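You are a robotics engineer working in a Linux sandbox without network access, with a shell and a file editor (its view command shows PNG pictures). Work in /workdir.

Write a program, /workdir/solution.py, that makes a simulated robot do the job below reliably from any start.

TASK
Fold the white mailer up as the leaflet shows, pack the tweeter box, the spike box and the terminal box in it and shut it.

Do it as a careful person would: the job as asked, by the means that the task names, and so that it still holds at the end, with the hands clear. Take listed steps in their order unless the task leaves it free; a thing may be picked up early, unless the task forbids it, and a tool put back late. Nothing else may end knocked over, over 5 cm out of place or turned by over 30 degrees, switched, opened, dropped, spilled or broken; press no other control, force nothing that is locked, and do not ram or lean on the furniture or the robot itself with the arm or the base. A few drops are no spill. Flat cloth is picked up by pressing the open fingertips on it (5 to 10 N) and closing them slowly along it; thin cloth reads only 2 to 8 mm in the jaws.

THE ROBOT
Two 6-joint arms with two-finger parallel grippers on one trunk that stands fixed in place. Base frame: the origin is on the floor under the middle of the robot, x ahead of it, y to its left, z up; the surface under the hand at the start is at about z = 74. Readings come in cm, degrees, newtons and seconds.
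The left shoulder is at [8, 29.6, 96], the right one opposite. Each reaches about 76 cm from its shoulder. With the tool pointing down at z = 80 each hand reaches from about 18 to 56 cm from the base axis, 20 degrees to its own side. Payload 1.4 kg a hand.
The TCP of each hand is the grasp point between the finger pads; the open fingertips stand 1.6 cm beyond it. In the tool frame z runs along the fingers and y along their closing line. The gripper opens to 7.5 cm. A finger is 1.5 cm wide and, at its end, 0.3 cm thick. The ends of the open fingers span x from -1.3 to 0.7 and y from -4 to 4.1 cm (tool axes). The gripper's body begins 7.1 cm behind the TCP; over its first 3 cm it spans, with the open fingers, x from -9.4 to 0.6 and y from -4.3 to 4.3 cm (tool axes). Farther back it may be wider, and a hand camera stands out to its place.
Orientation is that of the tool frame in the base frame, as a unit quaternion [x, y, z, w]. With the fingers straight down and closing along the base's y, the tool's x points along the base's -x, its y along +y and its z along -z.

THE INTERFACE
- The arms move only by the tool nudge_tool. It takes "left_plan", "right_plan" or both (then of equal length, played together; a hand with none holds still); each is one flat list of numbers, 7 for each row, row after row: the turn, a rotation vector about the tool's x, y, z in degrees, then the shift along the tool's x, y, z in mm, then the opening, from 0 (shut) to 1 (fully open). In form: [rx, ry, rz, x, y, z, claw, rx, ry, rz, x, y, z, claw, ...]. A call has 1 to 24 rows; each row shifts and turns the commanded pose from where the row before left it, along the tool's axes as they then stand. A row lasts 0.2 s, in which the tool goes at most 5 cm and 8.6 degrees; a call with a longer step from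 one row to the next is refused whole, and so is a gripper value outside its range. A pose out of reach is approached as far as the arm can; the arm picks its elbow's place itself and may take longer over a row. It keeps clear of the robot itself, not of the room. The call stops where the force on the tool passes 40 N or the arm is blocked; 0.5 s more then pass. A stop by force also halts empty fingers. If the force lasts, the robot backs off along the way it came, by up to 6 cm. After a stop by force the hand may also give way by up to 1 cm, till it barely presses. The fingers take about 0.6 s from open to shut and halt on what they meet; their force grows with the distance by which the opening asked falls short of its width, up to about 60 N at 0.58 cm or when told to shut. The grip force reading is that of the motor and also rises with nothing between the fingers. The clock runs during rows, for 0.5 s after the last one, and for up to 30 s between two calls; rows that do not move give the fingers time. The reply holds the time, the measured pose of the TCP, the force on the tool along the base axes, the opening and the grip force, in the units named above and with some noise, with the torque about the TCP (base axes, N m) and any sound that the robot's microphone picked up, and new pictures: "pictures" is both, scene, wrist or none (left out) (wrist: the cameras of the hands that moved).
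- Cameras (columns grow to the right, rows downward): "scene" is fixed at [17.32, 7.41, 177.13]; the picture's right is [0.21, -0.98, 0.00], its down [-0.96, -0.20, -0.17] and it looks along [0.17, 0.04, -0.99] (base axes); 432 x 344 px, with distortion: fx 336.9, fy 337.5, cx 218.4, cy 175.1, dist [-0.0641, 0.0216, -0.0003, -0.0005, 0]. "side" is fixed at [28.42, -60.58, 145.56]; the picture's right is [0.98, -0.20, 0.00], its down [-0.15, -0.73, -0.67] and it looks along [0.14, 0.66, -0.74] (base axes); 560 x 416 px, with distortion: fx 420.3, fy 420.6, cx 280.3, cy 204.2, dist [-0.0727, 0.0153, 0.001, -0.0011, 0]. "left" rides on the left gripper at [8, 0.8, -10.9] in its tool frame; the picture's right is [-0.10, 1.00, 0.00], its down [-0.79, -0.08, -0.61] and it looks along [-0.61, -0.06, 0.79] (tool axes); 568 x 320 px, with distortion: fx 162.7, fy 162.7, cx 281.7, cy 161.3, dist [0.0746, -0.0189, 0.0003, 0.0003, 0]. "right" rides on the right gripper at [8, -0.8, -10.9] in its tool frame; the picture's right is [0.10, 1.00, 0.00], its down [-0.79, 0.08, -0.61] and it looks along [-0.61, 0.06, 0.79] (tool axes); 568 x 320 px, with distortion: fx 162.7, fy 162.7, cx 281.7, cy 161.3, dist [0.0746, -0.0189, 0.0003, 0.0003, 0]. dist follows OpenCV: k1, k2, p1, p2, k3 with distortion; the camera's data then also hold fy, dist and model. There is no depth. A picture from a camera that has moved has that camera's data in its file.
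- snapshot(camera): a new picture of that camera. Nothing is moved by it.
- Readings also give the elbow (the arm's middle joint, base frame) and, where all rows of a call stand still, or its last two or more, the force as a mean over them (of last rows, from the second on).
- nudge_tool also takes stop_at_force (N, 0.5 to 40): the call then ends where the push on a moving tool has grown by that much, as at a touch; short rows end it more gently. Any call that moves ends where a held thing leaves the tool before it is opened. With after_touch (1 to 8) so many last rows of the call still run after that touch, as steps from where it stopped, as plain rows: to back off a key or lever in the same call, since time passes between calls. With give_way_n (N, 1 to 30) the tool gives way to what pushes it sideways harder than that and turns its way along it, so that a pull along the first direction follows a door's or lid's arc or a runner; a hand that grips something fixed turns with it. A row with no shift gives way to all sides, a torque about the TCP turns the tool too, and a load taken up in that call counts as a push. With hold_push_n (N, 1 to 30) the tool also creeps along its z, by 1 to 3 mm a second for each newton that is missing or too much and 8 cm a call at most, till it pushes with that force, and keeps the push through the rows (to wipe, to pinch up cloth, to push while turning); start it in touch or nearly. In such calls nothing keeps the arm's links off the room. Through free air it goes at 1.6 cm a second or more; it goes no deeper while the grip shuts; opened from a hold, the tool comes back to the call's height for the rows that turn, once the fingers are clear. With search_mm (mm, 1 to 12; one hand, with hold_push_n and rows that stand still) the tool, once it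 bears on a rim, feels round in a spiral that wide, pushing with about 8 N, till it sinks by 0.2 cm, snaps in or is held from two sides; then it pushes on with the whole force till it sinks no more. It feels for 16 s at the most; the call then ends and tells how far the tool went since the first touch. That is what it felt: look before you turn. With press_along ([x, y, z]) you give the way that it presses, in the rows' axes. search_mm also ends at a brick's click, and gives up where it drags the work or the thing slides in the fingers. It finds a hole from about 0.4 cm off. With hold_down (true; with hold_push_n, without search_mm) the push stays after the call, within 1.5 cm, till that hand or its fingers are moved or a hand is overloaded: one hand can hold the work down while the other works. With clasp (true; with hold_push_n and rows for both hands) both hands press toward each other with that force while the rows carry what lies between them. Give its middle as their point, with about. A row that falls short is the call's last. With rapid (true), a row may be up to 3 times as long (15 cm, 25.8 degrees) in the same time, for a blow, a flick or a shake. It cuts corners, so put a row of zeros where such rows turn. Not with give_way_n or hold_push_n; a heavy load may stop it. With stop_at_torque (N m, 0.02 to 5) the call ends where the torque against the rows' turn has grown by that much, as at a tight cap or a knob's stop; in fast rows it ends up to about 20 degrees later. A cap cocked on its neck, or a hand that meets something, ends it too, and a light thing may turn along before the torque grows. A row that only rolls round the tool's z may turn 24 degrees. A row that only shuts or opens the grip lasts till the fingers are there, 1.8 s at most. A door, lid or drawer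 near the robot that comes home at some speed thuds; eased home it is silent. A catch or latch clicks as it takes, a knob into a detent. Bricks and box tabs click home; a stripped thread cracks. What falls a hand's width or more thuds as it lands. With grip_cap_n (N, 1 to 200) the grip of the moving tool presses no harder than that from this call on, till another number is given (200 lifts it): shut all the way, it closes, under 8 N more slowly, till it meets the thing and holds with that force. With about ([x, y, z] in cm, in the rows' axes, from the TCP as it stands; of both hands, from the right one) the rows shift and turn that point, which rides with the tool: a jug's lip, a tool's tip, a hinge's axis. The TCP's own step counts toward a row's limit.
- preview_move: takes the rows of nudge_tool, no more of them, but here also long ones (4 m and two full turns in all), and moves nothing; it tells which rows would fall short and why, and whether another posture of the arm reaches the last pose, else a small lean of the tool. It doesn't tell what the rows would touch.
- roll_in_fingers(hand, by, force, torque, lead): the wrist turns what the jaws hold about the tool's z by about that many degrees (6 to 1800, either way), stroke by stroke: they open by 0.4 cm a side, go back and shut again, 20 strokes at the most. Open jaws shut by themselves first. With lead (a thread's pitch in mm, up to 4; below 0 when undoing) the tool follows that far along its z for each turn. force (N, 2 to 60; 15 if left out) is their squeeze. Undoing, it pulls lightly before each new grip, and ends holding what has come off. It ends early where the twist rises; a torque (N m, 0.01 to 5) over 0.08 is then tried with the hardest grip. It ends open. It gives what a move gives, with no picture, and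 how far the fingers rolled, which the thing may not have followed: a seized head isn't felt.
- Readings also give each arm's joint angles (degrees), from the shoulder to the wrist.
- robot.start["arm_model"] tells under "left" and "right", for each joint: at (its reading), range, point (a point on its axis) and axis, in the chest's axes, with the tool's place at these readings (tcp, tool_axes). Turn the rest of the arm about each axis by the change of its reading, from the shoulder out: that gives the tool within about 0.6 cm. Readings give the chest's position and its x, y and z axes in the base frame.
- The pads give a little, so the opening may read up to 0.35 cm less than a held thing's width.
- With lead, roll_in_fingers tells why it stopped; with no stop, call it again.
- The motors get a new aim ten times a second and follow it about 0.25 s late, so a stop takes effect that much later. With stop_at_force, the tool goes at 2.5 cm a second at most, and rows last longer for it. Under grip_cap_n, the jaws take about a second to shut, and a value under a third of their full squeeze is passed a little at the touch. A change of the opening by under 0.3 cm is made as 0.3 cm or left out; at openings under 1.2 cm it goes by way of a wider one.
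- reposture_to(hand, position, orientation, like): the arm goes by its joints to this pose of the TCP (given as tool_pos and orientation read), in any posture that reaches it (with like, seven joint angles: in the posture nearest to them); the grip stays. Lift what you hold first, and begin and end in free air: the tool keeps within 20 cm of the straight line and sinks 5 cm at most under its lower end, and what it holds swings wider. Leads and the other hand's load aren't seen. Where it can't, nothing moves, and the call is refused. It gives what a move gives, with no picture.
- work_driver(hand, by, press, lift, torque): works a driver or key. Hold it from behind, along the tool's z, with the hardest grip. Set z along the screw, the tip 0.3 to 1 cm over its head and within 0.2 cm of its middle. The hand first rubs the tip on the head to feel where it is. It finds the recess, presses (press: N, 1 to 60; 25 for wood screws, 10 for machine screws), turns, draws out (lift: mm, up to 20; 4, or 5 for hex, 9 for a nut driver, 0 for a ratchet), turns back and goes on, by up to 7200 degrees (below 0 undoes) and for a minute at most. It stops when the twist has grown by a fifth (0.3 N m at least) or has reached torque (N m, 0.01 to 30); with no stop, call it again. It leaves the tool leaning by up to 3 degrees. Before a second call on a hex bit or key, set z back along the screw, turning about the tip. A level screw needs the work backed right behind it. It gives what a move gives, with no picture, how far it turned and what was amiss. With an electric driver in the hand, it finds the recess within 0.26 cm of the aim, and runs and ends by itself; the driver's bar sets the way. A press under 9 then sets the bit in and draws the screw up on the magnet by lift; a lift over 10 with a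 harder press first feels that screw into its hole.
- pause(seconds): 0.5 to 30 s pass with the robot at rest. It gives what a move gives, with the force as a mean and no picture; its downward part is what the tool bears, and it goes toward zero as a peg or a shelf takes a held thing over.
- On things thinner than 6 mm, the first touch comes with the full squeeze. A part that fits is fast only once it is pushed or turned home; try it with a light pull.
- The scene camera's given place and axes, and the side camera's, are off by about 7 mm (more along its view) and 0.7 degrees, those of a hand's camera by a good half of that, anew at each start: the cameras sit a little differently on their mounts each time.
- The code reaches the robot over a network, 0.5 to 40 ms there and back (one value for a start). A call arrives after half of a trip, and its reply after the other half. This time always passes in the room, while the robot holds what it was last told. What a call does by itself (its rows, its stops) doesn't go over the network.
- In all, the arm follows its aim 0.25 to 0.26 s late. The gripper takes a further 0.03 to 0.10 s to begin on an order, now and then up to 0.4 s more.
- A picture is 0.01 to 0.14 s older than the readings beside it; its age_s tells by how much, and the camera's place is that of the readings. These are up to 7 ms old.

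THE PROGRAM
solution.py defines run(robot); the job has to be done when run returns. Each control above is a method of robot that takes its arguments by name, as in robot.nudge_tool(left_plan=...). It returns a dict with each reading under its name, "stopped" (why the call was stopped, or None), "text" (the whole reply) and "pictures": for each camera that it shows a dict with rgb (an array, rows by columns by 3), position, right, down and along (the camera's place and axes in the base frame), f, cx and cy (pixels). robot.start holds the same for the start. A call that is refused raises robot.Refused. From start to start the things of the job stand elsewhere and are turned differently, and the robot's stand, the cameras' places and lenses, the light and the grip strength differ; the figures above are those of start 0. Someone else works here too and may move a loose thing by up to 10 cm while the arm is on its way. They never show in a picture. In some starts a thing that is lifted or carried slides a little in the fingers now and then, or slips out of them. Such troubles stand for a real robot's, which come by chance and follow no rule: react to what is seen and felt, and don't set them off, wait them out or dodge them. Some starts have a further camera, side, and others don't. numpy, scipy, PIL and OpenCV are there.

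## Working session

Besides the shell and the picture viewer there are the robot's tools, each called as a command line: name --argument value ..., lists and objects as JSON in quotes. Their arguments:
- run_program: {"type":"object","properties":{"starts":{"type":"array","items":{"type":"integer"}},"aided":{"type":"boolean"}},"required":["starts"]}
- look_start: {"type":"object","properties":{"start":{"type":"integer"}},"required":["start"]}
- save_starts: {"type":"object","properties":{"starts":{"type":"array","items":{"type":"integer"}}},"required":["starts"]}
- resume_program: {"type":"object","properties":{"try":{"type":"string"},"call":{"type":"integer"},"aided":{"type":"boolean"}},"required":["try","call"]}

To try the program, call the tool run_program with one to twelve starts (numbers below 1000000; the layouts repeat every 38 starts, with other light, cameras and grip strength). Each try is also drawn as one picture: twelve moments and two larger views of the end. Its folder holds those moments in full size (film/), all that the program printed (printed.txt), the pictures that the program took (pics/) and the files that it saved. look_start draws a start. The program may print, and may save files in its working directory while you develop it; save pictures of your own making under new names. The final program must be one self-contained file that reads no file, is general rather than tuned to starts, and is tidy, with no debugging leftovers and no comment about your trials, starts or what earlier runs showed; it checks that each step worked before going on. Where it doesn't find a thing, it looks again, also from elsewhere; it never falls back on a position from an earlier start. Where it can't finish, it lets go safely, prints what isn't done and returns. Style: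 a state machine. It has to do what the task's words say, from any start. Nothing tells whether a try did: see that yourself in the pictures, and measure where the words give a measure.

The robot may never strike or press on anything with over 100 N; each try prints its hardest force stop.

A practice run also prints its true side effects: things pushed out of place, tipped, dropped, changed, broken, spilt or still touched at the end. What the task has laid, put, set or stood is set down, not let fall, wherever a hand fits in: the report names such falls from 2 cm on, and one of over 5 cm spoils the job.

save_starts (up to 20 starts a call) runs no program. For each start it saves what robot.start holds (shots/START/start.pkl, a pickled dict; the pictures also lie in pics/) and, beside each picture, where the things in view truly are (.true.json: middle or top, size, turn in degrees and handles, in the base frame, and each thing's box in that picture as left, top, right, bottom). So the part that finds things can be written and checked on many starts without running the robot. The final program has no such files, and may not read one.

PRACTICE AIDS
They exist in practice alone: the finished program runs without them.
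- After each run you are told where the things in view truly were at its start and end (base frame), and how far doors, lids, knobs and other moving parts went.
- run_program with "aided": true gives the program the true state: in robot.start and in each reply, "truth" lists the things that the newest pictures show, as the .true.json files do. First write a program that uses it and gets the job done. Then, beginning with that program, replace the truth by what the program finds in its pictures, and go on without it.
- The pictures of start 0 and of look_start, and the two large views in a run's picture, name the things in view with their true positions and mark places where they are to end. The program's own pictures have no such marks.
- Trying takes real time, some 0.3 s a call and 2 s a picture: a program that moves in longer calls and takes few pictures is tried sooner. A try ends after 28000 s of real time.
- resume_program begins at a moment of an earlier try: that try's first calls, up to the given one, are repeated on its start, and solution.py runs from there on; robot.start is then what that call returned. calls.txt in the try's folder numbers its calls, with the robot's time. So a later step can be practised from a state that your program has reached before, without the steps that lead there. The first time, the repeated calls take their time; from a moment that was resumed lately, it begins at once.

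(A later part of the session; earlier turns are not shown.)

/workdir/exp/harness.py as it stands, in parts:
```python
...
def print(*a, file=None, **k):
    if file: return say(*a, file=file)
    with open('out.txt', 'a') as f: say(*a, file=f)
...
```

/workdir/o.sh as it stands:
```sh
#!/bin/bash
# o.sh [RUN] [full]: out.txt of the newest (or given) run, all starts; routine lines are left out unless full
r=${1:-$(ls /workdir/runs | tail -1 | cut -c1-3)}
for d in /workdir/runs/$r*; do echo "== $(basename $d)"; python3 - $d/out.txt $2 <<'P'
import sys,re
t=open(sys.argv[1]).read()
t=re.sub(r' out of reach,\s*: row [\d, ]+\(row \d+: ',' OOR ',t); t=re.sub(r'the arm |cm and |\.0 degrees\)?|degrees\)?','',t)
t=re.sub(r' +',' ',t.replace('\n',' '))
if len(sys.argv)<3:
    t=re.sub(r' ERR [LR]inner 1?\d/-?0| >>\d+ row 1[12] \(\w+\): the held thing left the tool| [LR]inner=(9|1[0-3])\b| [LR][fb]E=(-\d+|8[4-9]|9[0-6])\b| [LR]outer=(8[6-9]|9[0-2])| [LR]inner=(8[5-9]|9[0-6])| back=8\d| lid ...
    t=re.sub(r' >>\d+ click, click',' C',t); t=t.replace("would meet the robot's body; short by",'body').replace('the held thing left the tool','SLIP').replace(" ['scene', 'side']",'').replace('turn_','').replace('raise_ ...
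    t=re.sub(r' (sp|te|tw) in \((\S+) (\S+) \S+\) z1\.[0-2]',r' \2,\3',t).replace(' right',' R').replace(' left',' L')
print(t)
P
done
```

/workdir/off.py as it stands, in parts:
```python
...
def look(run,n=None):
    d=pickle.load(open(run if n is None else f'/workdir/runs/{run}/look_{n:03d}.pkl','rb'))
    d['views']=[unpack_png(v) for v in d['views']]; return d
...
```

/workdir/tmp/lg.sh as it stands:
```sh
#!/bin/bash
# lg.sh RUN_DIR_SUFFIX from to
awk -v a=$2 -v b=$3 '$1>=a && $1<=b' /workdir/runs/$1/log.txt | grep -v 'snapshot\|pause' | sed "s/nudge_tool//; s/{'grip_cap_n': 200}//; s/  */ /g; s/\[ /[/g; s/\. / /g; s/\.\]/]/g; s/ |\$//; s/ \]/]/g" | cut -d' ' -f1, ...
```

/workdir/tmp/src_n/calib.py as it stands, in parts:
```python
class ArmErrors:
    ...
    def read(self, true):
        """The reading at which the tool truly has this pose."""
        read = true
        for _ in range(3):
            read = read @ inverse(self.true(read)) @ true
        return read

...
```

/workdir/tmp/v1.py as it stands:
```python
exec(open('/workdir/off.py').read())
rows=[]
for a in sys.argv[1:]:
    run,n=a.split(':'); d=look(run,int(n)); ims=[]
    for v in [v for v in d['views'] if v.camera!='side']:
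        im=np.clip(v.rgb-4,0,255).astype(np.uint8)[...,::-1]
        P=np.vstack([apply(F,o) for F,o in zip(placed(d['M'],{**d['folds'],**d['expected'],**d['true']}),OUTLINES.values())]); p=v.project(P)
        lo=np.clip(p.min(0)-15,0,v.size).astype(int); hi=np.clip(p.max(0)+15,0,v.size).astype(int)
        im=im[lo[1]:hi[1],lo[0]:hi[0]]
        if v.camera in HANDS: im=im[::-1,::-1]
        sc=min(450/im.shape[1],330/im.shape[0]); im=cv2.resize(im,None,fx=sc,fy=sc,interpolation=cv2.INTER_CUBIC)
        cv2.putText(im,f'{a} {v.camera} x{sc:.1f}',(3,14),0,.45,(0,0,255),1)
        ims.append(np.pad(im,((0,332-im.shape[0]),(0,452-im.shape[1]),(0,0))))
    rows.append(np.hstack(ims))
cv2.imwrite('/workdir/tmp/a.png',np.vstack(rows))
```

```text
truly, at the start (base frame, cm): white mailer middle [29.2, 10.9, 74.1], turned -94.0 degrees; tweeter box middle [24.1, 39.3, 74.9], turned -47.0 degrees; white mailer inside top [29.6, 10.9, 74.3], turned -94.0 degrees; spike box middle [40.3, -29.3, 74.8], turned -136.0 degrees; terminal box middle [53.2, -22.4, 74.8], turned 88.0 degrees; white mailer right inner wall middle [27.6, -11.0, 74.1], turned to 0.0 degrees (shut 90.0, open 0.0); white mailer right wall top middle [27.9, -7.0, 74.1], turned to 0.0 degrees (shut 90.0, open 0.0); white mailer left back ear middle [39.6, 22.8, 74.1], turned to 0.0 degrees (shut 90.0, open 0.0); white mailer back wall middle [38.8, 10.2, 74.1], turned to -0.0 degrees (shut 90.0, open 0.0); white mailer left outer wall middle [30.3, 24.8, 74.1], turned to -0.0 degrees (shut 90.0, open 0.0); white mailer right outer wall middle [28.2, -3.1, 74.1], turned to -0.0 degrees (shut 90.0, open 0.0); white mailer right back ear middle [37.6, -2.4, 74.1], turned to 0.0 degrees (shut 90.0, open 0.0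); white mailer left wall top middle [30.6, 28.8, 74.1], turned to 0.0 degrees (shut 90.0, open 0.0); white mailer left lid wing middle [49.0, 21.3, 74.1], turned to 0.0 degrees (shut 90.0, open 0.0); white mailer left front ear middle [20.8, 24.2, 74.1], turned to -0.0 degrees (shut 90.0, open 0.0); white mailer left inner wall middle [30.9, 32.7, 74.1], turned to 0.0 degrees (shut 90.0, open 0.0)
truly, at the end (base frame, cm): white mailer middle [40.4, 0.4, 74.1], turned -88.0 degrees; white mailer right wall top middle [40.7, -9.6, 81.5], turned to 78.5 degrees (shut 90.0, open 0.0); white mailer left wall top middle [40.1, 10.4, 81.5], turned to 81.4 degrees (shut 90.0, open 0.0); white mailer right outer wall middle [40.7, -10.0, 77.8], turned to 89.7 degrees (shut 90.0, open 0.0); white mailer right inner wall middle [40.7, -9.3, 78.0], turned to 100.9 degrees (shut 90.0, open 0.0); white mailer left outer wall middle [40.1, 10.7, 77.8], turned to 89.7 degrees (shut 90.0, open 0.0); white mailer left inner wall middle [40.1, 10.0, 78.0], turned to 98.0 degrees (shut 90.0, open 0.0); white mailer left lid wing middle [40.3, 9.5, 78.5], turned to 91.7 degrees (shut 90.0, open 0.0); red plug middle [43.8, -50.6, 74.7], turned -90.0 degrees; red lead middle [31.4, -53.0, 74.3]; white mailer lid middle [40.5, 0.4, 81.2], turned to 91.4 degrees (shut 90.0, open 0.0); white mailer front wall middle [34.5, 0.2, 77.8], turned to 89.4 degrees (shut 90.0, open 0.0); red plug middle [43.8, -55.4, 74.7], turned -90.0 degrees; white mailer back wall middle [46.3, 0.5, 77.8], turned to 90.9 degrees (shut 90.0, open 0.0); test amplifier middle [58.5, -55.5, 77.7], turned -90.0 degrees
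truly, parts that move: white mailer right inner wall turns from 90 (shut) to 0 (open) degrees: 0 at the start, -0.8 to 132.1 on the way, 100.9 at the end; white mailer right wall top turns from 90 (shut) to 0 (open) degrees: 0 at the start, -1.2 to 80.5 on the way, 78.5 at the end; white mailer left back ear turns from 90 (shut) to 0 (open) degrees: 0 at the start, -75.3 to 154.9 on the way, 89.5 at the end; white mailer back wall turns from 90 (shut) to 0 (open) degrees: -0 at the start, -0 to 160.5 on the way, 90.9 at the end; white mailer left outer wall turns from 90 (shut) to 0 (open) degrees: -0 at the start, -0 to 90.4 on the way, 89.7 at the end; white mailer right outer wall turns from 90 (shut) to 0 (open) degrees: -0 at the start, -0 to 90.4 on the way, 89.7 at the end; white mailer right back ear turns from 90 (shut) to 0 (open) degrees: 0 at the start, -75.3 to 154.9 on the way, 89.5 at the end; white mailer left wall top turns from 90 (shut) to 0 (open) degrees: 0 at the start, -0.9 to 83.2 on the way, 81.4 at the end
DONE

start 63: the program ran to its end; ended at 897 s after 527 calls; force stops 0; side effects: none; picture: runs/104_start63/film.png
truly, at the start (base frame, cm): white mailer middle [29.2, -3.5, 74.1], turned -102.0 degrees; tweeter box middle [32.3, 35.4, 74.9], turned 160.0 degrees; white mailer inside top [29.6, -3.6, 74.3], turned -102.0 degrees; spike box middle [30.0, -36.7, 74.8], turned 110.0 degrees; terminal box middle [56.9, -39.1, 74.8], turned 147.0 degrees; white mailer left outer wall middle [32.0, 10.2, 74.1], turned to -0.0 degrees (shut 90.0, open 0.0); white mailer right inner wall middle [24.8, -25.0, 74.1], turned to 0.0 degrees (shut 90.0, open 0.0); white mailer right wall top middle [25.5, -21.1,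 74.1], turned to 0.0 degrees (shut 90.0, open 0.0); white mailer left wall top middle [32.8, 14.1, 74.1], turned to 0.0 degrees (shut 90.0, open 0.0); white mailer left back ear middle [41.0, 7.0, 74.1], turned to 0.0 degrees (shut 90.0, open 0.0); white mailer right outer wall middle [26.4, -17.2, 74.1], turned to -0.0 degrees (shut 90.0, open 0.0); white mailer right back ear middle [35.8, -17.8, 74.1], turned to 0.0 degrees (shut 90.0, open 0.0); white mailer left front ear middle [22.5, 10.8, 74.1], turned to -0.0 degrees (shut 90.0, open 0.0); white mailer left inner wall middle [33.6, 17.9, 74.1], turned to 0.0 degrees (shut 90.0, open 0.0); white mailer back wall middle [38.5, -5.5, 74.1], turned to -0.0 degrees (shut 90.0, open 0.0); white mailer front wall middle [19.9, -1.6, 74.1], turned to -0.0 degrees (shut 90.0, open 0.0)
truly, at the end (base frame, cm): white mailer left wall top middle [38.7, 10.0, 81.5], turned to 82.8 degrees (shut 90.0, open 0.0); white mailer right wall top middle [38.9, -10.1, 81.5], turned to 79.7 degrees (shut 90.0, open 0.0); white mailer left outer wall middle [38.7, 10.3, 77.8], turned to 89.7 degrees (shut 90.0, open 0.0); white mailer right outer wall middle [38.9, -10.4, 77.8], turned to 89.7 degrees (shut 90.0, open 0.0); white mailer left inner wall middle [38.7, 9.6, 77.9], turned to 96.6 degrees (shut 90.0, open 0.0); white mailer left lid wing middle [38.8, 9.0, 78.5], turned to 92.6 degrees (shut 90.0, open 0.0); white mailer right inner wall middle [38.9, -9.7, 78.0], turned to 99.7 degrees (shut 90.0, open 0.0); white mailer right lid wing middle [39.1, -9.2, 78.5], turned to 91.5 degrees (shut 90.0, open 0.0); white mailer lid middle [38.8, 0.0, 81.2], turned to 91.3 degrees (shut 90.0, open 0.0); white mailer front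 wall middle [32.9, -0.1, 77.8], turned to 89.3 degrees (shut 90.0, open 0.0); white mailer back wall middle [44.6, 0.0, 77.8], turned to 91.0 degrees (shut 90.0, open 0.0); red plug middle [43.8, -60.6, 74.7], turned -90.0 degrees; red lead middle [31.4, -63.0, 74.3]; red plug middle [43.8, -65.4, 74.7], turned -90.0 degrees
truly, parts that move: white mailer left outer wall turns from 90 (shut) to 0 (open) degrees: -0 at the start, -0.1 to 90.4 on the way, 89.7 at the end; white mailer right inner wall turns from 90 (shut) to 0 (open) degrees: 0 at the start, 0 to 130.8 on the way, 99.7 at the end; white mailer right wall top turns from 90 (shut) to 0 (open) degrees: 0 at the start, -0.5 to 81.1 on the way, 79.7 at the end; white mailer left wall top turns from 90 (shut) to 0 (open) degrees: 0 at the start, -0.5 to 84 on the way, 82.8 at the end; white mailer left back ear turns from 90 (shut) to 0 (open) degrees: 0 at the start, -73.9 to 157.9 on the way, 89.5 at the end; white mailer right outer wall turns from 90 (shut) to 0 (open) degrees: -0 at the start, -0.1 to 90.4 on the way, 89.7 at the end; white mailer right back ear turns from 90 (shut) to 0 (open) degrees: 0 at the start, -73.9 to 157.5 on the way, 89.5 at the end; white mailer left front ear turns from 90 (shut) to 0 (open) degrees: -0 at the start, -32.9 to 156.2 on the way, 89.5 at the end
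DONE

start 64: the program ran to its end; ended at 1027 s after 641 calls; force stops 0; side effects: none; picture: runs/104_start64/film.png
truly, at the start (base frame, cm): white mailer middle [27.1, 9.8, 74.1], turned -94.0 degrees; tweeter box middle [24.7, 43.1, 74.9], turned -5.0 degrees; white mailer inside top [27.5, 9.8, 74.3], turned -94.0 degrees; spike box middle [33.2, -30.6, 74.8], turned -93.0 degrees; terminal box middle [35.9, -16.9, 74.8], turned 94.0 degrees; white mailer right outer wall middle [26.2, -4.2, 74.1], turned to -0.0 degrees (shut 90.0, open 0.0); white mailer right wall top middle [25.9, -8.1, 74.1], turned to 0.0 degrees (shut 90.0, open 0.0); white mailer right inner wall middle [25.7, -12.0, 74.1], turned to 0.0 degrees (shut 90.0, open 0.0); white mailer right back ear middle [35.7, -3.4, 74.1], turned to 0.0 degrees (shut 90.0, open 0.0); white mailer right front ear middle [16.9, -2.2, 74.1], turned to -0.0 degrees (shut 90.0, open 0.0); white mailer back wall middle [36.6, 9.2, 74.1], turned to -0.0 degrees (shut 90.0, open 0.0); white mailer left outer wall middle [28.0, 23.8, 74.1], turned to -0.0 degrees (shut 90.0, open 0.0); white mailer right lid wing middle [45.2, -3.3, 74.1], turned to 0.0 degrees (shut 90.0, open 0.0); white mailer front wall middle [17.6, 10.4, 74.1], turned to -0.0 degrees (shut 90.0, open 0.0); white mailer left wall top middle [28.2, 27.8, 74.1], turned to 0.0 degrees (shut 90.0, open 0.0); white mailer left back ear middle [37.3, 21.8, 74.1], turned to 0.0 degrees (shut 90.0, open 0.0)
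truly, at the end (base frame, cm): white mailer middle [43.8, 1.3, 74.1], turned -79.0 degrees; tweeter box middle [43.9, 1.4, 75.2], turned -80.0 degrees; white mailer inside top [44.2, 1.4, 74.3], turned -79.0 degrees; terminal box middle [44.8, -4.4, 75.1], turned 11.0 degrees; white mailer left wall top middle [42.0, 11.1, 81.5], turned to 77.3 degrees (shut 90.0, open 0.0); white mailer left lid wing middle [41.7, 10.2, 82.4], turned to 91.2 degrees (shut 90.0, open 0.0); white mailer right lid wing middle [45.0, -7.7, 82.4], turned to 93.2 degrees (shut 90.0, open 0.0); white mailer right wall top middle [45.7, -8.5, 81.5], turned to 76.4 degrees (shut 90.0, open 0.0); white mailer left outer wall middle [41.9, 11.5, 77.8], turned to 89.8 degrees (shut 90.0, open 0.0); white mailer right outer wall middle [45.7, -8.9, 77.8], turned to 89.8 degrees (shut 90.0, open 0.0); white mailer right inner wall middle [45.6, -8.2, 78.0], turned to 102.9 degrees (shut 90.0, open 0.0); white mailer tuck flap middle [37.0, 0.0, 87.1], turned to 48.5 degrees (shut 90.0, open 0.0); red plug middle [43.8, -50.6, 74.7], turned -90.0 degrees; white mailer lid middle [44.8, 1.5, 84.7], turned to 54.7 degrees (shut 90.0, open 0.0); red lead middle [31.4, -53.0, 74.3]; white mailer front wall middle [38.1, 0.2, 77.8], turned to 91.0 degrees (shut 90.0, open 0.0)
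truly, parts that move: white mailer right outer wall turns from 90 (shut) to 0 (open) degrees: -0 at the start, -0.1 to 90.4 on the way, 89.8 at the end; white mailer right wall top turns from 90 (shut) to 0 (open) degrees: 0 at the start, -0.5 to 80.4 on the way, 76.4 at the end; white mailer right inner wall turns from 90 (shut) to 0 (open) degrees: 0 at the start, 0 to 131.4 on the way, 102.9 at the end; white mailer right back ear turns from 90 (shut) to 0 (open) degrees: 0 at the start, -73.1 to 156.8 on the way, 89.5 at the end; white mailer right front ear turns from 90 (shut) to 0 (open) degrees: -0 at the start, -35.5 to 157.2 on the way, 89.5 at the end; white mailer back wall turns from 90 (shut) to 0 (open) degrees: -0 at the start, -0.1 to 159.9 on the way, 91 at the end; white mailer left outer wall turns from 90 (shut) to 0 (open) degrees: -0 at the start, -0 to 90.4 on the way, 89.8 at the end; white mailer right lid wing turns from 90 (shut) to 0 (open) degrees: 0 at the start, 0 to 167.3 on the way, 93.2 at the end
GIVE UP shut failed again and again

start 66: the program ran to its end; ended at 917 s after 579 calls; force stops 0; side effects: none; picture: runs/104_start66/film.png
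truly, at the start (base frame, cm): white mailer middle [35.5, 1.8, 74.1], turned -90.0 degrees; tweeter box middle [50.2, 34.7, 74.9], turned 11.0 degrees; white mailer inside top [35.9, 1.8, 74.3], turned -90.0 degrees; spike box middle [58.6, -23.6, 74.8], turned 80.0 degrees; terminal box middle [41.7, -29.9, 74.8], turned 43.0 degrees; white mailer left front ear middle [26.0, 14.4, 74.1], turned to -0.0 degrees (shut 90.0, open 0.0); white mailer front wall middle [25.9, 1.8, 74.1], turned to -0.0 degrees (shut 90.0, open 0.0); white mailer left outer wall middle [35.4, 15.8, 74.1], turned to -0.0 degrees (shut 90.0, open 0.0); white mailer left wall top middle [35.4, 19.8, 74.1], turned to 0.0 degrees (shut 90.0, open 0.0); white mailer left inner wall middle [35.4, 23.7, 74.1], turned to 0.0 degrees (shut 90.0, open 0.0); white mailer left back ear middle [44.8, 14.5, 74.1], turned to 0.0 degrees (shut 90.0, open 0.0); red lead middle [36.4, -63.0, 74.3]; white mailer back wall middle [45.0, 1.8, 74.1], turned to -0.0 degrees (shut 90.0, open 0.0); white mailer right front ear middle [26.1, -10.9, 74.1], turned to -0.0 degrees (shut 90.0, open 0.0); white mailer right outer wall middle [35.5, -12.2, 74.1], turned to -0.0 degrees (shut 90.0, open 0.0); red plug middle [48.8, -60.6, 74.7], turned -90.0 degrees
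truly, at the end (base frame, cm): white mailer right wall top middle [39.9, -10.7, 81.5], turned to 87.1 degrees (shut 90.0, open 0.0); white mailer left wall top middle [39.9, 9.4, 81.5], turned to 79.3 degrees (shut 90.0, open 0.0); white mailer right outer wall middle [39.9, -11.0, 77.8], turned to 89.6 degrees (shut 90.0, open 0.0); white mailer right inner wall middle [39.9, -10.3, 77.9], turned to 92.3 degrees (shut 90.0, open 0.0); white mailer right lid wing middle [40.1, -9.7, 78.5], turned to 92.8 degrees (shut 90.0, open 0.0); white mailer left outer wall middle [39.9, 9.7, 77.8], turned to 89.7 degrees (shut 90.0, open 0.0); white mailer left inner wall middle [39.9, 9.0, 78.0], turned to 100.0 degrees (shut 90.0, open 0.0); white mailer left lid wing middle [40.0, 8.4, 78.5], turned to 93.6 degrees (shut 90.0, open 0.0); white mailer lid middle [39.9, -0.6, 81.2], turned to 91.3 degrees (shut 90.0, open 0.0); white mailer front wall middle [34.0, -0.7, 77.8], turned to 89.3 degrees (shut 90.0, open 0.0); white mailer back wall middle [45.7, -0.6, 77.8], turned to 91.0 degrees (shut 90.0, open 0.0); red plug middle [48.8, -60.6, 74.7], turned -90.0 degrees; red lead middle [36.4, -63.0, 74.3]; red plug middle [48.8, -65.4, 74.7], turned -90.0 degrees
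truly, parts that move: white mailer left front ear turns from 90 (shut) to 0 (open) degrees: -0 at the start, -46.1 to 157.9 on the way, 89.5 at the end; white mailer front wall turns from 90 (shut) to 0 (open) degrees: -0 at the start, -0 to 152.1 on the way, 89.3 at the end; white mailer left outer wall turns from 90 (shut) to 0 (open) degrees: -0 at the start, -0.1 to 90.4 on the way, 89.7 at the end; white mailer left wall top turns from 90 (shut) to 0 (open) degrees: 0 at the start, -0.5 to 81 on the way, 79.3 at the end; white mailer left inner wall turns from 90 (shut) to 0 (open) degrees: 0 at the start, 0 to 131.6 on the way, 100 at the end; white mailer left back ear turns from 90 (shut) to 0 (open) degrees: 0 at the start, -73 to 155.4 on the way, 89.5 at the end; white mailer back wall turns from 90 (shut) to 0 (open) degrees: -0 at the start, -0 to 159.8 on the way, 91 at the end; white mailer right front ear turns from 90 (shut) to 0 (open) degrees: -0 at the start, -46.1 to 156.9 on the way, 89.5 at the end
DONE

start 67: the program ran to its end; ended at 872 s after 535 calls; force stops 0; side effects: none; picture: runs/104_start67/film.png
truly, at the start (base frame, cm): white mailer middle [36.1, 11.4, 74.1], turned -60.0 degrees; tweeter box middle [51.2, 40.8, 74.9], turned -130.0 degrees; white mailer inside top [36.4, 11.6, 74.3], turned -60.0 degrees; spike box middle [41.5, -21.3, 74.8], turned -147.0 degrees; terminal box middle [29.4, -28.6, 74.8], turned -124.0 degrees; white mailer right front ear middle [34.2, -4.3, 74.1], turned to -0.0 degrees (shut 90.0, open 0.0); white mailer left outer wall middle [29.1, 23.5, 74.1], turned to -0.0 degrees (shut 90.0, open 0.0); white mailer left back ear middle [37.9, 27.0, 74.1], turned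 to 0.0 degrees (shut 90.0, open 0.0); white mailer right wall top middle [45.1, -4.2, 74.1], turned to 0.0 degrees (shut 90.0, open 0.0); white mailer right outer wall middle [43.1, -0.8, 74.1], turned to -0.0 degrees (shut 90.0, open 0.0); white mailer left wall top middle [27.1, 26.9, 74.1], turned to 0.0 degrees (shut 90.0, open 0.0); white mailer right inner wall middle [47.0, -7.6, 74.1], turned to 0.0 degrees (shut 90.0, open 0.0); white mailer left inner wall middle [25.1, 30.3, 74.1], turned to 0.0 degrees (shut 90.0, open 0.0); white mailer front wall middle [27.8, 6.6, 74.1], turned to -0.0 degrees (shut 90.0, open 0.0); white mailer left front ear middle [21.6, 17.6, 74.1], turned to -0.0 degrees (shut 90.0, open 0.0); white mailer back wall middle [44.3, 16.1, 74.1], turned to -0.0 degrees (shut 90.0, open 0.0)
truly, at the end (base frame, cm): white mailer left wall top middle [39.9, 10.2, 81.5], turned to 80.0 degrees (shut 90.0, open 0.0); white mailer right wall top middle [40.0, -9.8, 81.5], turned to 78.3 degrees (shut 90.0, open 0.0); white mailer left outer wall middle [39.9, 10.6, 77.8], turned to 89.7 degrees (shut 90.0, open 0.0); white mailer right outer wall middle [40.0, -10.1, 77.8], turned to 89.7 degrees (shut 90.0, open 0.0); white mailer left inner wall middle [39.9, 9.8, 78.0], turned to 99.4 degrees (shut 90.0, open 0.0); white mailer left lid wing middle [40.0, 9.3, 78.5], turned to 91.5 degrees (shut 90.0, open 0.0); white mailer right inner wall middle [40.0, -9.4, 78.0], turned to 101.0 degrees (shut 90.0, open 0.0); red plug middle [43.8, -50.6, 74.7], turned -90.0 degrees; red lead middle [31.4, -53.0, 74.3]; white mailer lid middle [40.0, 0.2, 81.2], turned to 91.3 degrees (shut 90.0, open 0.0); white mailer front wall middle [34.0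, 0.2, 77.8], turned to 89.3 degrees (shut 90.0, open 0.0); red plug middle [43.8, -55.4, 74.7], turned -90.0 degrees; white mailer back wall middle [45.8, 0.2, 77.8], turned to 91.0 degrees (shut 90.0, open 0.0); test amplifier middle [58.5, -55.5, 77.7], turned -90.0 degrees
truly, parts that move: white mailer right front ear turns from 90 (shut) to 0 (open) degrees: -0 at the start, -29 to 159.9 on the way, 89.5 at the end; white mailer left outer wall turns from 90 (shut) to 0 (open) degrees: -0 at the start, -0 to 90.4 on the way, 89.7 at the end; white mailer left back ear turns from 90 (shut) to 0 (open) degrees: 0 at the start, -72.2 to 158.8 on the way, 89.5 at the end; white mailer right wall top turns from 90 (shut) to 0 (open) degrees: 0 at the start, -0.6 to 80.3 on the way, 78.3 at the end; white mailer right outer wall turns from 90 (shut) to 0 (open) degrees: -0 at the start, -0 to 90.4 on the way, 89.7 at the end; white mailer left wall top turns from 90 (shut) to 0 (open) degrees: 0 at the start, -0.6 to 81.9 on the way, 80 at the end; white mailer right inner wall turns from 90 (shut) to 0 (open) degrees: 0 at the start, 0 to 130.3 on the way, 101 at the end; white mailer left inner wall turns from 90 (shut) to 0 (open) degrees: 0 at the start, 0 to 131.3 on the way, 99.4 at the end
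DONE

start 69: the program ran to its end; ended at 913 s after 562 calls; force stops 0; side effects: none; picture: runs/104_start69/film.png
truly, at the start (base frame, cm): white mailer middle [27.9, 3.9, 74.1], turned -106.0 degrees; tweeter box middle [29.0, 36.9, 74.9], turned -47.0 degrees; white mailer inside top [28.2, 3.8, 74.3], turned -106.0 degrees; spike box middle [44.8, -22.6, 74.8], turned -129.0 degrees; terminal box middle [60.3, -19.6, 74.8], turned -107.0 degrees; white mailer left wall top middle [32.8, 21.2, 74.1], turned to 0.0 degrees (shut 90.0, open 0.0); white mailer left outer wall middle [31.7, 17.3, 74.1], turned to -0.0 degrees (shut 90.0, open 0.0); white mailer left inner wall middle [33.8, 25.0, 74.1], turned to 0.0 degrees (shut 90.0, open 0.0); red lead middle [31.4, -58.0, 74.3]; white mailer left back ear middle [40.4, 13.5, 74.1], turned to 0.0 degrees (shut 90.0, open 0.0); red plug middle [43.8, -55.6, 74.7], turned -90.0 degrees; white mailer left front ear middle [22.2, 18.6, 74.1], turned to -0.0 degrees (shut 90.0, open 0.0); red plug middle [43.8, -60.4, 74.7], turned -90.0 degrees; white mailer left lid wing middle [49.3, 10.2, 74.1], turned to 0.0 degrees (shut 90.0, open 0.0); white mailer back wall middle [37.1, 1.3, 74.1], turned to -0.0 degrees (shut 90.0, open 0.0); white mailer front wall middle [18.7, 6.5, 74.1], turned to -0.0 degrees (shut 90.0, open 0.0)
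truly, at the end (base frame, cm): white mailer left wall top middle [39.7, 9.8, 81.5], turned to 81.2 degrees (shut 90.0, open 0.0); white mailer right wall top middle [39.8, -10.2, 81.5], turned to 85.3 degrees (shut 90.0, open 0.0); white mailer left outer wall middle [39.7, 10.2, 77.8], turned to 89.7 degrees (shut 90.0, open 0.0); white mailer right outer wall middle [39.8, -10.5, 77.8], turned to 89.6 degrees (shut 90.0, open 0.0); white mailer left inner wall middle [39.7, 9.5, 78.0], turned to 98.2 degrees (shut 90.0, open 0.0); white mailer left lid wing middle [39.9, 8.9, 78.5], turned to 91.9 degrees (shut 90.0, open 0.0); white mailer right inner wall middle [39.8, -9.8, 77.9], turned to 94.1 degrees (shut 90.0, open 0.0); white mailer right lid wing middle [40.0, -9.3, 78.5], turned to 91.3 degrees (shut 90.0, open 0.0); white mailer lid middle [39.8, -0.2, 81.2], turned to 91.5 degrees (shut 90.0, open 0.0); white mailer front wall middle [33.8, -0.2, 77.8], turned to 89.5 degrees (shut 90.0, open 0.0); red plug middle [43.8, -55.6, 74.7], turned -90.0 degrees; red lead middle [31.4, -58.0, 74.3]; white mailer back wall middle [45.6, -0.2, 77.8], turned to 90.8 degrees (shut 90.0, open 0.0); red plug middle [43.8, -60.4, 74.7], turned -90.0 degrees; test amplifier middle [58.5, -60.5, 77.7], turned -90.0 degrees
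truly, parts that move: white mailer left wall top turns from 90 (shut) to 0 (open) degrees: 0 at the start, -0.7 to 83.2 on the way, 81.2 at the end; white mailer left outer wall turns from 90 (shut) to 0 (open) degrees: -0 at the start, -0.1 to 90.4 on the way, 89.7 at the end; white mailer left inner wall turns from 90 (shut) to 0 (open) degrees: 0 at the start, -0.2 to 131.9 on the way, 98.2 at the end; white mailer left back ear turns from 90 (shut) to 0 (open) degrees: 0 at the start, -74 to 158.1 on the way, 89.5 at the end; white mailer left front ear turns from 90 (shut) to 0 (open) degrees: -0 at the start, -28.4 to 153.4 on the way, 89.5 at the end; white mailer left lid wing turns from 90 (shut) to 0 (open) degrees: 0 at the start, 0 to 166.2 on the way, 91.9 at the end; white mailer back wall turns from 90 (shut) to 0 (open) degrees: -0 at the start, -0 to 160.1 on the way, 90.8 at the end; white mailer front wall turns from 90 (shut) to 0 (open) degrees: -0 at the start, -0 to 147.5 on the way, 89.5 at the end
DONE
```

```bash
cd /workdir; ./o.sh 104; tmp/lg.sh 104_start64 555 600
```

```text
== 104_start50
#0 survey table 27.5 -54.5 53.5 (40.0 -3.0 0) (44.2 -8.9 -97) #77 park tweeter L (55.0 35.0 6) #102 blank moved to (41.5 2.6 -13) #135 park tweeter L (56.0 40.0 11) #161 blank moved to (40.3 -2.2 1) #177 rfront front=16 #197 rback lid=8 #217 sback #242 sfront #263 slide moved (-0.1 -1.1 -0) #279 ears R #307 ears L #335 roll R >>356 row 7 (right): SLIP C #378 roll L >>400 row 7 (left): SLIP C #420 pack spike -5.6,0.3 #447 pack terminal 5.3,0.0 #472 pack tweeter -0.4,0.3 #497 bend_tuck tuck=56 #516 wing L Lwing=98 #531 wing R Rwing=97 #546 shut >>551 row 4 (right): SLIP lid=91 tuck=85 DONE t=930 real 1244 
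== 104_start56
#0 survey table 17.5 -49.5 58.5 (40.0 -3.0 0) (26.6 -9.7 -87) #74 park spike R (55.0 -34.0 -5) #111 park terminal R (31.0 -43.0 -27) #151 park tweeter L (42.0 46.0 24) #176 blank >>177 R OOR body 1.4 5 moved to (40.8 -2.4 2) #197 rfront front=17 #217 rback lid=10 #238 sback #263 sfront #284 slide #301 ears R ERR LbE -28/-38 #329 ears L #357 roll R Router=50 Rinner=57 #398 roll R C #423 roll L >>445 row 7 (left): SLIP C #465 pack spike -5.8,0.6 #493 pack terminal 5.6,0.3 #519 pack tweeter -0.7,-0.1 #545 bend_tuck tuck=55 #564 wing L Lwing=92 #579 wing R Rwing=96 #594 shut lid=91 tuck=85 DONE t=965 real 1282 
== 104_start57
#0 survey table 22.5 -54.5 53.5 (40.0 -3.0 0) (37.9 -12.6 -70) #74 park spike R (51.0 -44.0 -17) #113 park tweeter L (55.0 35.0 6) #139 blank moved to (40.2 0.4 -2) #158 blank moved (0.1 -3.0 5) #174 rfront front=17 #194 rback lid=5 #215 sback #240 sfront #261 slide moved (-0.6 -1.0 0) #278 ears R #307 ears L #335 roll R C #376 roll L C #415 pack spike -5.8,0.3 #443 pack terminal 5.2,0.3 #468 pack tweeter -0.3,0.3 #492 bend_tuck tuck=53 #511 wing L Lwing=97 #526 wing R Rwing=94 #541 shut lid=91 tuck=85 DONE t=922 real 1222 
== 104_start58
#0 survey table 27.5 -44.5 62.5 (40.0 -3.0 0) (43.3 3.2 -96) #74 park spike R (54.0 -38.0 -9) #101 blank moved to (40.4 -2.2 2) #120 rfront front=16 #140 rback lid=10 #160 sback #185 sfront #206 slide moved (-0.2 -0.5 0) #223 ears R #251 ears L #279 roll R C #315 roll L C #353 pack spike -5.7,0.2 #382 pack terminal 5.5,0.6 #407 pack tweeter -0.4,0.3 #433 bend_tuck tuck=56 #452 wing L tuck=51 Lwing=95 #467 wing R Rwing=98 #482 shut >>488 row 4 (right): SLIP lid=91 tuck=85 DONE t=853 real 1165 
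== 104_start60
#0 survey table 17.5 -44.5 63.5 (40.0 -3.0 0) (33.4 -0.1 -83) #75 park terminal R (55.0 -34.0 -5) #100 blank moved to (40.8 -2.6 2) #117 rfront front=18 #137 rback lid=9 #157 sback >>167 the R forearm leant on something, up to 5 N #182 sfront #203 slide #219 ears R #247 ears L #275 roll R C #314 roll L C #354 pack spike >>365 row 4 (right): SLIP pack: the spike box is not in the fingers #380 pack spike moved (-0.0 1.1 2) -5.7,-0.1 #408 pack terminal 5.4,0.4 #434 pack tweeter >>444 row 4 (left): SLIP pack: the tweeter box is not in the fingers #456 pack tweeter -0.2,-0.1 #482 bend_tuck tuck=54 #501 wing L Lwing=92 #516 wing R Rwing=94 #531 shut lid=90 tuck=86 DONE t=910 real 1236 
== 104_start61
#0 survey table 31.5 -39.5 68.5 (42.0 -3.0 0) (49.9 17.2 42) #74 park spike R (59.0 -33.0 -3) #101 park terminal R (51.0 -2.0 32) #146 park terminal L (57.0 44.0 15) #172 blank moved to (41.2 -2.4 2) #189 rfront front=16 #209 rback lid=10 #229 sback #254 sfront #275 slide #291 ears R #319 ears L #347 roll R >>368 row 7 (right): SLIP C #387 roll L >>407 row 5 (left): SLIP C #426 pack spike -5.8,0.5 #452 pack terminal 5.7,-0.1 #480 pack tweeter -0.2,0.4 #505 bend_tuck tuck=53 #524 wing L Lwing=92 #539 wing R Rwing=96 #554 shut >>560 row 2 (right): SLIP lid=90 tuck=90 DONE t=927 real 1244 
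== 104_start62
#0 survey table 17.5 -40.5 67.5 (40.0 -3.0 0) (29.2 10.4 -95) #74 park spike R (59.0 -34.0 -4) #113 park terminal R (31.0 -36.0 -13) #154 park tweeter L (31.0 44.0 119) >>160 L OOR body 0.6 0 >>161 L OOR body 1.1 0 >>162 L OOR body 1.3 1 #181 blank >>185 row 24 (right): 40 N >>186 row 8 (left): was blocked (hand on something outside) turn blank: stopped in row 8 (left hand): was blocked (hand on something outside) moved to (41.1 -3.1 -2) #212 park terminal R (31.0 -36.0 -13) #238 rfront front=18 #258 rback lid=6 #279 sback #305 sfront #326 slide #343 ears R #371 ears L #399 roll R #424 roll R #449 roll R C #485 roll L C #521 pack spike -5.6,0.4 #550 pack terminal 5.4,-0.1 #576 pack tweeter -0.3,0.2 #600 bend_tuck tuck=52 #619 wing L Lwing=91 #634 wing R Rwing=96 #649 shut lid=90 tuck=86 DONE t=1037 real 1388 
== 104_start63
#0 survey table 18.5 -49.5 58.5 (40.0 -3.0 0) (29.8 -3.5 -102) #77 park tweeter L (42.0 46.0 24) #101 blank >>107 row 1 (left): was blocked (hand on something outside) >>108 L OOR would meet the other arm; short by 0.8 1 >>108 R OOR would meet the other arm; short by 2.9 5 >>109 R OOR would meet the other arm; short by 2.8 4 >>110 R OOR would meet the other arm; short by 2.8 4 >>111 R OOR would meet the other arm; short by 2.8 4 >>112 R OOR would meet the other arm; short by 3.1 4 >>113 R OOR would meet the other arm; short by 0.9 0 >>114 L OOR would meet the other arm; short by 1.0 0 >>115 L OOR would meet the other arm; short by 3.2 1 moved to (37.2 -5.4 -11) #128 blank moved to (40.6 -2.5 1) #144 rfront front=17 #164 rback lid=7 #184 sback #209 sfront #230 slide moved (0.0 -0.6 1) #246 ears R ERR LbE -28/-38 #274 ears L #302 roll R >>323 row 3 (right): SLIP C #341 roll L C #380 pack spike -5.8,0.3 #409 pack terminal 5.4,-0.1 #434 pack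 tweeter -0.4,0.1 #458 bend_tuck tuck=54 #477 wing L Lwing=93 #493 wing R Rwing=96 #508 shut >>513 row 3 (right): SLIP lid=90 tuck=86 DONE t=897 real 1263 
== 104_start64
#0 survey table 17.5 -40.5 67.5 (40.0 -3.0 0) (27.2 9.2 -94) #79 park terminal R (55.0 -34.0 175) #105 blank >>110 L OOR would meet the other arm; short by 0.6 1 >>111 row 1 (left): was blocked (hand on something outside) >>112 L OOR would meet the other arm; short by 2.1 5 >>112 R OOR would meet the other arm; short by 1.1 2 >>113 L OOR would meet the other arm; short by 1.9 3 >>113 R OOR would meet the other arm; short by 1.4 1 >>113 row 1 (left): was blocked (hand on something outside) turn blank: stopped in row 1 (left hand): was blocked (hand on something outside) >>115 L OOR would meet the other arm; short by 0.4 0 >>116 L OOR would meet the other arm; short by 1.7 0 moved to (34.2 -2.5 -22) #129 blank moved to (40.6 -2.1 1) #146 rfront front=18 #167 rback lid=9 #187 sback #212 sfront #233 slide #250 ears R #279 ears L #307 roll R C #345 roll L C #384 pack spike -5.7,0.1 #412 pack terminal >>425 thud >>425 row 5 (right): SLIP pack: stopped in row 5 (right hand): SLIP te now (39.1 -17.4 -0) #456 park terminal R (45.0 -25.0 7) #479 pack terminal 5.5,0.3 #505 pack tweeter -0.1,0.2 #530 bend_tuck >>541 the L forearm leant on something, up to 6 N tuck=51 #550 wing L Lwing=90 #565 wing R lid=-9 Rwing=95 #580 shut >>586 row 3 (right): SLIP >>587 row 1 (right): SLIP lid=56 tuck=47 Lwing=113 moved (-0.2 0.9 1) ERR Lwing 113/91 #606 shut moved (0.0 1.5 4) ERR Lwing 115/91 #623 shut Rwing=91 moved (0.2 1.6 4) ERR Lwing 114/91 GIVE UP shut failed again and again t=1027 real 1408 
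== 104_start66
#0 survey table 22.5 -49.5 58.5 (40.0 -3.0 0) (35.0 2.0 -90) #74 park spike R (55.0 -34.0 -5) #113 park terminal R (31.0 -43.0 -27) #152 park tweeter L (55.0 36.0 7) park: stopped in row 12 (left hand): SLIP tw now (53.9 36.4 -1) #176 blank moved to (40.7 -2.5 2) #195 rfront front=18 #215 rback lid=10 #235 sback >>245 the R forearm leant on something, up to 5 N #260 sfront #281 slide moved (0.3 -0.5 0) #298 ears R #326 ears L #354 roll R C #393 roll L C #431 pack spike -5.9,0.4 #460 pack terminal 5.3,0.1 #486 pack tweeter -0.3,0.4 #512 bend_tuck tuck=54 #531 wing L Lwing=94 #547 wing R Rwing=93 #562 shut lid=91 tuck=90 DONE t=917 real 1265 
== 104_start67
#0 survey table 17.5 -39.5 68.5 (40.0 -3.0 0) (36.4 11.1 -60) #74 park spike R (59.0 -33.0 -3) #114 park terminal R (31.0 -35.0 -11) #138 blank moved to (41.0 -2.9 3) #155 rfront front=15 #175 rback lid=11 #195 sback #220 sfront #241 slide #258 ears R #286 ears L back=90 #314 roll R C #352 roll L C #390 pack spike -5.4,0.5 #418 pack terminal 5.6,0.2 #443 pack tweeter -0.2,0.1 #468 bend_tuck tuck=55 #487 wing L Lwing=93 #502 wing R Rwing=95 #517 shut lid=90 tuck=86 DONE t=872 real 1250 
== 104_start69
#0 survey table 17.5 -43.5 63.5 (40.0 -3.0 0) (27.7 4.1 -106) #74 park spike R (55.0 -34.0 -5) #112 park terminal R (31.0 -39.0 160) #139 blank >>145 row 1 (left): was blocked (hand on something outside) >>146 R OOR would meet the other arm; short by 0.6 1 >>147 L OOR would meet the other arm; short by 2.4 3 >>147 R OOR would meet the other arm; short by 3.4 6 >>147 row 1 (left): was blocked (hand on something outside) turn blank: stopped in row 1 (left hand): was blocked (hand on something outside) >>149 L OOR would meet the other arm; short by 1.6 0 >>150 L OOR would meet the other arm; short by 4.0 1 moved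 to (37.9 -5.2 -13) #163 blank moved to (40.8 -2.2 1) #180 rfront front=18 #200 rback lid=10 #220 sback #245 sfront #266 slide moved (-0.1 -0.8 0) #282 ears R ERR LbE -26/-37 #310 ears L #338 roll R C #375 roll L >>395 row 7 (left): SLIP C #414 pack spike -5.5,0.1 #443 pack terminal 5.5,-0.2 #469 pack tweeter -0.4,0.1 #494 bend_tuck tuck=54 #513 wing L Lwing=95 #529 wing R Rwing=94 #544 shut lid=90 tuck=86 DONE t=913 real 1240 
555 l [-12.7 10.7 12.5] z [78 -1] aim [-12.8 10.5 12.6] F [-1 1 1] g 0.0 | 
556 l [-6.4 6.6 12.9] z [78 -1] aim [-5.8 6.5 13] F [-2 -1 1] g 0.9 | 
558 l [-18 6.3 13.3] z [78 -0] aim [-18.2 6.2 13.1] F [1 -3 1] g 5.5 | 
559 r [16.8 -3.4 11] z [-7 30] aim [16.9 -3.3 10.9] F [-1 1 -1] g 0.0 | 
560 l [-28.5 -4 19.3] z [0 10] aim [-28.6 -4.1 19.4] F [1 1 1] g 0.0 | r [29.6 -5.1 19.2] z [0 10] aim [29.4 -4.9 19.4] F [0 -2 -0] g 0.0 | 
566 l [-1.2 -0.9 5.8] z [7 35] aim [-1 -1.1 5.9] F [1 -1 2] g 0.0 | 
567 l [-1.2 1 3.2] z [6 40] aim [-1 1 3.3] F [1 -0 1] g 0.0 | 
568 l [-1.4 0.4 2.1] z [5 39] aim [-6 -5.5 -3.5] F [-2 -1 17] g 0.0 | 
569 r [19.7 10 12.7] z [-77 1] aim [19.8 10.2 12.8] F [-0 -3 0] g 0.0 | 
570 r [12.7 10.1 12.5] z [-78 -1] aim [12.8 10.2 12.8] F [1 4 -1] g 0.0 | 
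571 r [6.2 6.2 13.2] z [-78 -0] aim [5.8 6.2 13] F [1 0 0] g 0.9 | 
573 r [18.3 6 13.2] z [-78 -1] aim [18.2 5.9 13.1] F [-1 -1 -0] g 5.5 | 
574 l [-17.1 -3.2 10.8] z [7 30] aim [-16.9 -3.3 10.9] F [1 2 0] g 0.0 | 
575 l [-29 -4.7 19.2] z [0 10] aim [-28.8 -4.5 19.4] F [-0 -1 -1] g 0.0 | r [29.1 -4.6 19.3] z [-0 10] aim [29.2 -4.5 19.4] F [0 1 1] g 0.0 | 
581 r [1.3 8.4 25.6] z [-21 13] aim [1.2 8.5 25.6] F [2 -2 -2] g 7.5 | 
582 r [1.2 8.5 25.2] z [-20 12] aim [1 8.7 25.1] F [1 -2 -1] g 7.5 | 
583 r [1.1 -1.9 12.3] z [-15 -1] aim [1.2 -1.3 11.5] F [-0 0 3] g 6.7 | 
584 r [1.2 -1.7 12] z [-16 -2] aim [1.3 -0.6 10.7] F [1 -4 4] g 6.7 | 
585 r [1.2 -1.5 11.6] z [-16 -2] aim [1.3 -0.2 10.1] F [1 -3 6] g 6.7 | 
586 r [1 -1.4 10.7] z [-16 6] aim [1.3 -1 8.4] F [-1 -2 4] g 6.4 | 
587 l [-28.8 -4.2 19.2] z [0 10] aim [-28.7 -4 19.4] F [-0 -0 0] g 0.0 | r [0.9 -1 10.7] z [-16 7] aim [1.3 -1 8.4] F [-1 0 2] g 6.1 | 
588 l [-28.7 -4.1 19.4] z [0 10] aim [-28.7 -4 19.4] F [-0 -2 -1] g 0.0 | r [1 -1 10.4] z [-16 7] aim [1.3 -1 8.4] F [2 -5 10] g 6.1 | 
589 r [0.9 -1.1 10.2] z [-16 8] aim [1.9 -2.5 6.5] F [2 -4 18] g 6.2 | 
590 r [0.8 -1.3 10.1] z [-16 8] aim [2.6 -3.6 5.4] F [2 -3 19] g 6.2 | 
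591 r [0.7 -1.3 10] z [-16 8] aim [3.3 -4.7 4.5] F [2 -3 24] g 6.2 | 
592 r [0.8 -1.5 9.7] z [-16 8] aim [4.1 -5.9 3.6] F [3 -3 25] g 6.2 | 
593 r [0.9 -1.7 9.4] z [-15 7] aim [4.8 -7.1 2.8] F [2 -2 26] g 6.2 | 
594 r [1 -1.8 9.2] z [-15 7] aim [5.6 -8.3 2] F [3 -2 30] g 6.2 | 
595 r [1.1 -2.1 8.5] z [-16 -10] aim [1.7 -2.6 7.4] F [0 -3 4] g 7.5 | 
596 r [0.8 -2.2 8.5] z [-16 -10] aim [1.7 -3.2 6.2] F [2 0 11] g 7.5 | 
597 r [0.9 -2.4 8.1] z [-15 -10] aim [3.2 -5.4 3.2] F [0 1 21] g 7.5 | 
599 r [1.2 -2.2 17.7] z [-14 -10] aim [0.9 -2.4 18.1] F [2 -3 0] g 7.5 | 
600 r [29.3 -4.8 19.2] z [0 10] aim [29.3 -4.8 19.4] F [-0 2 0] g 0.0 | 
```

```bash
cd /workdir; ls runs/104_start64/look_[56]*; python3 tmp/v1.py 104_start64:575 104_start64:600; python3 - <<'E'
exec(open('/workdir/off.py').read())
for r,n in (('104_start64',545),('104_start64',560),('104_start64',575),('104_start64',600),('104_start64',623)):
    try: d=look(r,n)
    except Exception as e: print(e); continue
    print(n,{k:round(v) for k,v in d['true'].items() if 'ear' not in k})
E
```

```text
runs/104_start64/look_504.pkl
runs/104_start64/look_530.pkl
runs/104_start64/look_550.pkl
runs/104_start64/look_565.pkl
runs/104_start64/look_580.pkl
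runs/104_start64/look_606.pkl
runs/104_start64/look_623.pkl
runs/104_start64/look_641.pkl
[Errno 2] No such file or directory: '/workdir/runs/104_start64/look_545.pkl'
[Errno 2] No such file or directory: '/workdir/runs/104_start64/look_560.pkl'
[Errno 2] No such file or directory: '/workdir/runs/104_start64/look_575.pkl'
[Errno 2] No such file or directory: '/workdir/runs/104_start64/look_600.pkl'
623 {'left top': 78, 'left wing': 91, 'right top': 77, 'right wing': 93, 'left outer': 90, 'right outer': 90, 'right inner': 90, 'tuck': 48, 'lid': 54, 'front': 91}Traceback (most recent call last):
  File "/workdir/tmp/v1.py", line 4, in <module>
    run,n=a.split(':'); d=look(run,int(n)); ims=[]
                          ~~~~^^^^^^^^^^^^
  File "<string>", line 29, in look
FileNotFoundError: [Errno 2] No such file or directory: '/workdir/runs/104_start64/look_575.pkl'
```

View /workdir/tmp/a.png

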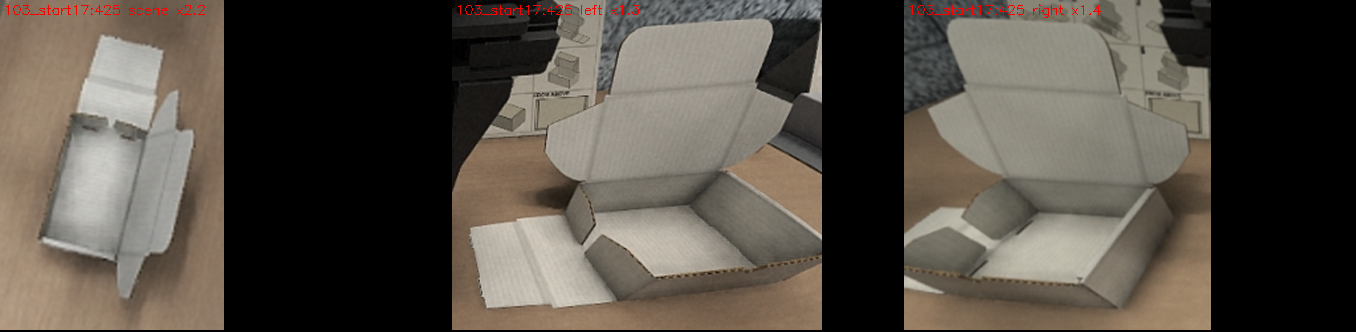

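```bash
cd /workdir; python3 tmp/v1.py 104_start64:580 104_start64:606; python3 - <<'E'
exec(open('/workdir/off.py').read())
for r,n in (('104_start64',550),('104_start64',565),('104_start64',580),('104_start64',606)):
    d=look(r,n)
    print(n,{k:round(v,1) for k,v in d['true'].items() if 'ear' not in k})
E
tmp/lg.sh 104_start63 509 522
```

```text
550 {'left wing': 0.0, 'right wing': 0.0, 'left top': 80.6, 'right top': 79.6, 'left outer': 89.7, 'left inner': 89.7, 'right outer': 89.7, 'right inner': 89.7, 'tuck': 52.3}
565 {'right wing': 0.0, 'left wing': 91.5, 'left top': 80.0, 'right top': 79.1, 'left outer': 89.7, 'left inner': 89.7, 'right outer': 89.7, 'right inner': 89.7, 'tuck': 51.6}
580 {'left wing': 91.4, 'right wing': 93.5, 'left top': 79.4, 'right top': 78.6, 'left outer': 89.7, 'right outer': 89.7, 'left inner': 89.7, 'right inner': 89.7, 'tuck': 51.2}
606 {'left top': 78.1, 'left wing': 91.4, 'right top': 77.2, 'right wing': 93.3, 'left outer': 89.7, 'left inner': 89.7, 'right outer': 89.8, 'right inner': 89.7, 'tuck': 49.2, 'lid': 53.5, 'front': 91.0}
509 r [1.2 8.3 25.4] z [-22 14] aim [1.2 8.5 25.5] F [3 -3 -1] g 7.5 | 
510 r [0.9 8.7 25.1] z [-22 14] aim [1 8.9 25.2] F [1 -2 -2] g 7.5 | 
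511 r [1 -1.4 12.4] z [-16 -1] aim [1.2 -1.3 11.5] F [-0 -0 2] g 6.7 | 
512 r [1.1 -1.2 11.7] z [-16 -0] aim [1.4 -1.1 10.5] F [-1 -1 4] g 6.8 | 
513 r [1 -1.2 10.3] z [-16 8] aim [1.4 -1.9 8.8] F [1 -0 2] g 6.4 | 
514 l [-29 -3.9 19.2] z [0 10] aim [-29 -3.7 19.4] F [0 -1 -0] g 0.0 | r [0.9 -1.3 10.2] z [-16 8] aim [1.4 -1.9 8.8] F [0 -1 7] g 6.3 | 
515 r [1 -2 8.8] z [-15 9] aim [2 -3.3 6.9] F [1 -1 7] g 6.3 | 
516 r [1.1 -2.5 8.6] z [-15 -9] aim [1.8 -3.5 7.8] F [1 -1 2] g 7.5 | 
517 r [0.9 -2.6 8] z [-15 -9] aim [1.8 -4.1 6.6] F [-0 2 9] g 7.5 | 
518 r [1.1 -2.8 7.8] z [-14 -9] aim [3.3 -6.3 3.7] F [0 2 18] g 7.5 | 
520 r [1.4 -2.8 17.5] z [-14 -10] aim [1.1 -2.8 17.8] F [1 -1 -1] g 7.5 | 
521 r [29 -3.9 19.8] z [-0 11] aim [29 -4.3 19.4] F [-1 0 1] g 0.0 | 
522 reposture_to {'hand': 'right', 'position': [34.47703996889067, -29.57455370503022, 95.00794108063452], 'like': [1.1, 4.7, 0.0, 105.1, 60.6, 90.3, 2.4], 'orientation': [0.016829366846044795, 0.996590352027373, -0.006585903180465111, 0.08050508391906322]} 
```

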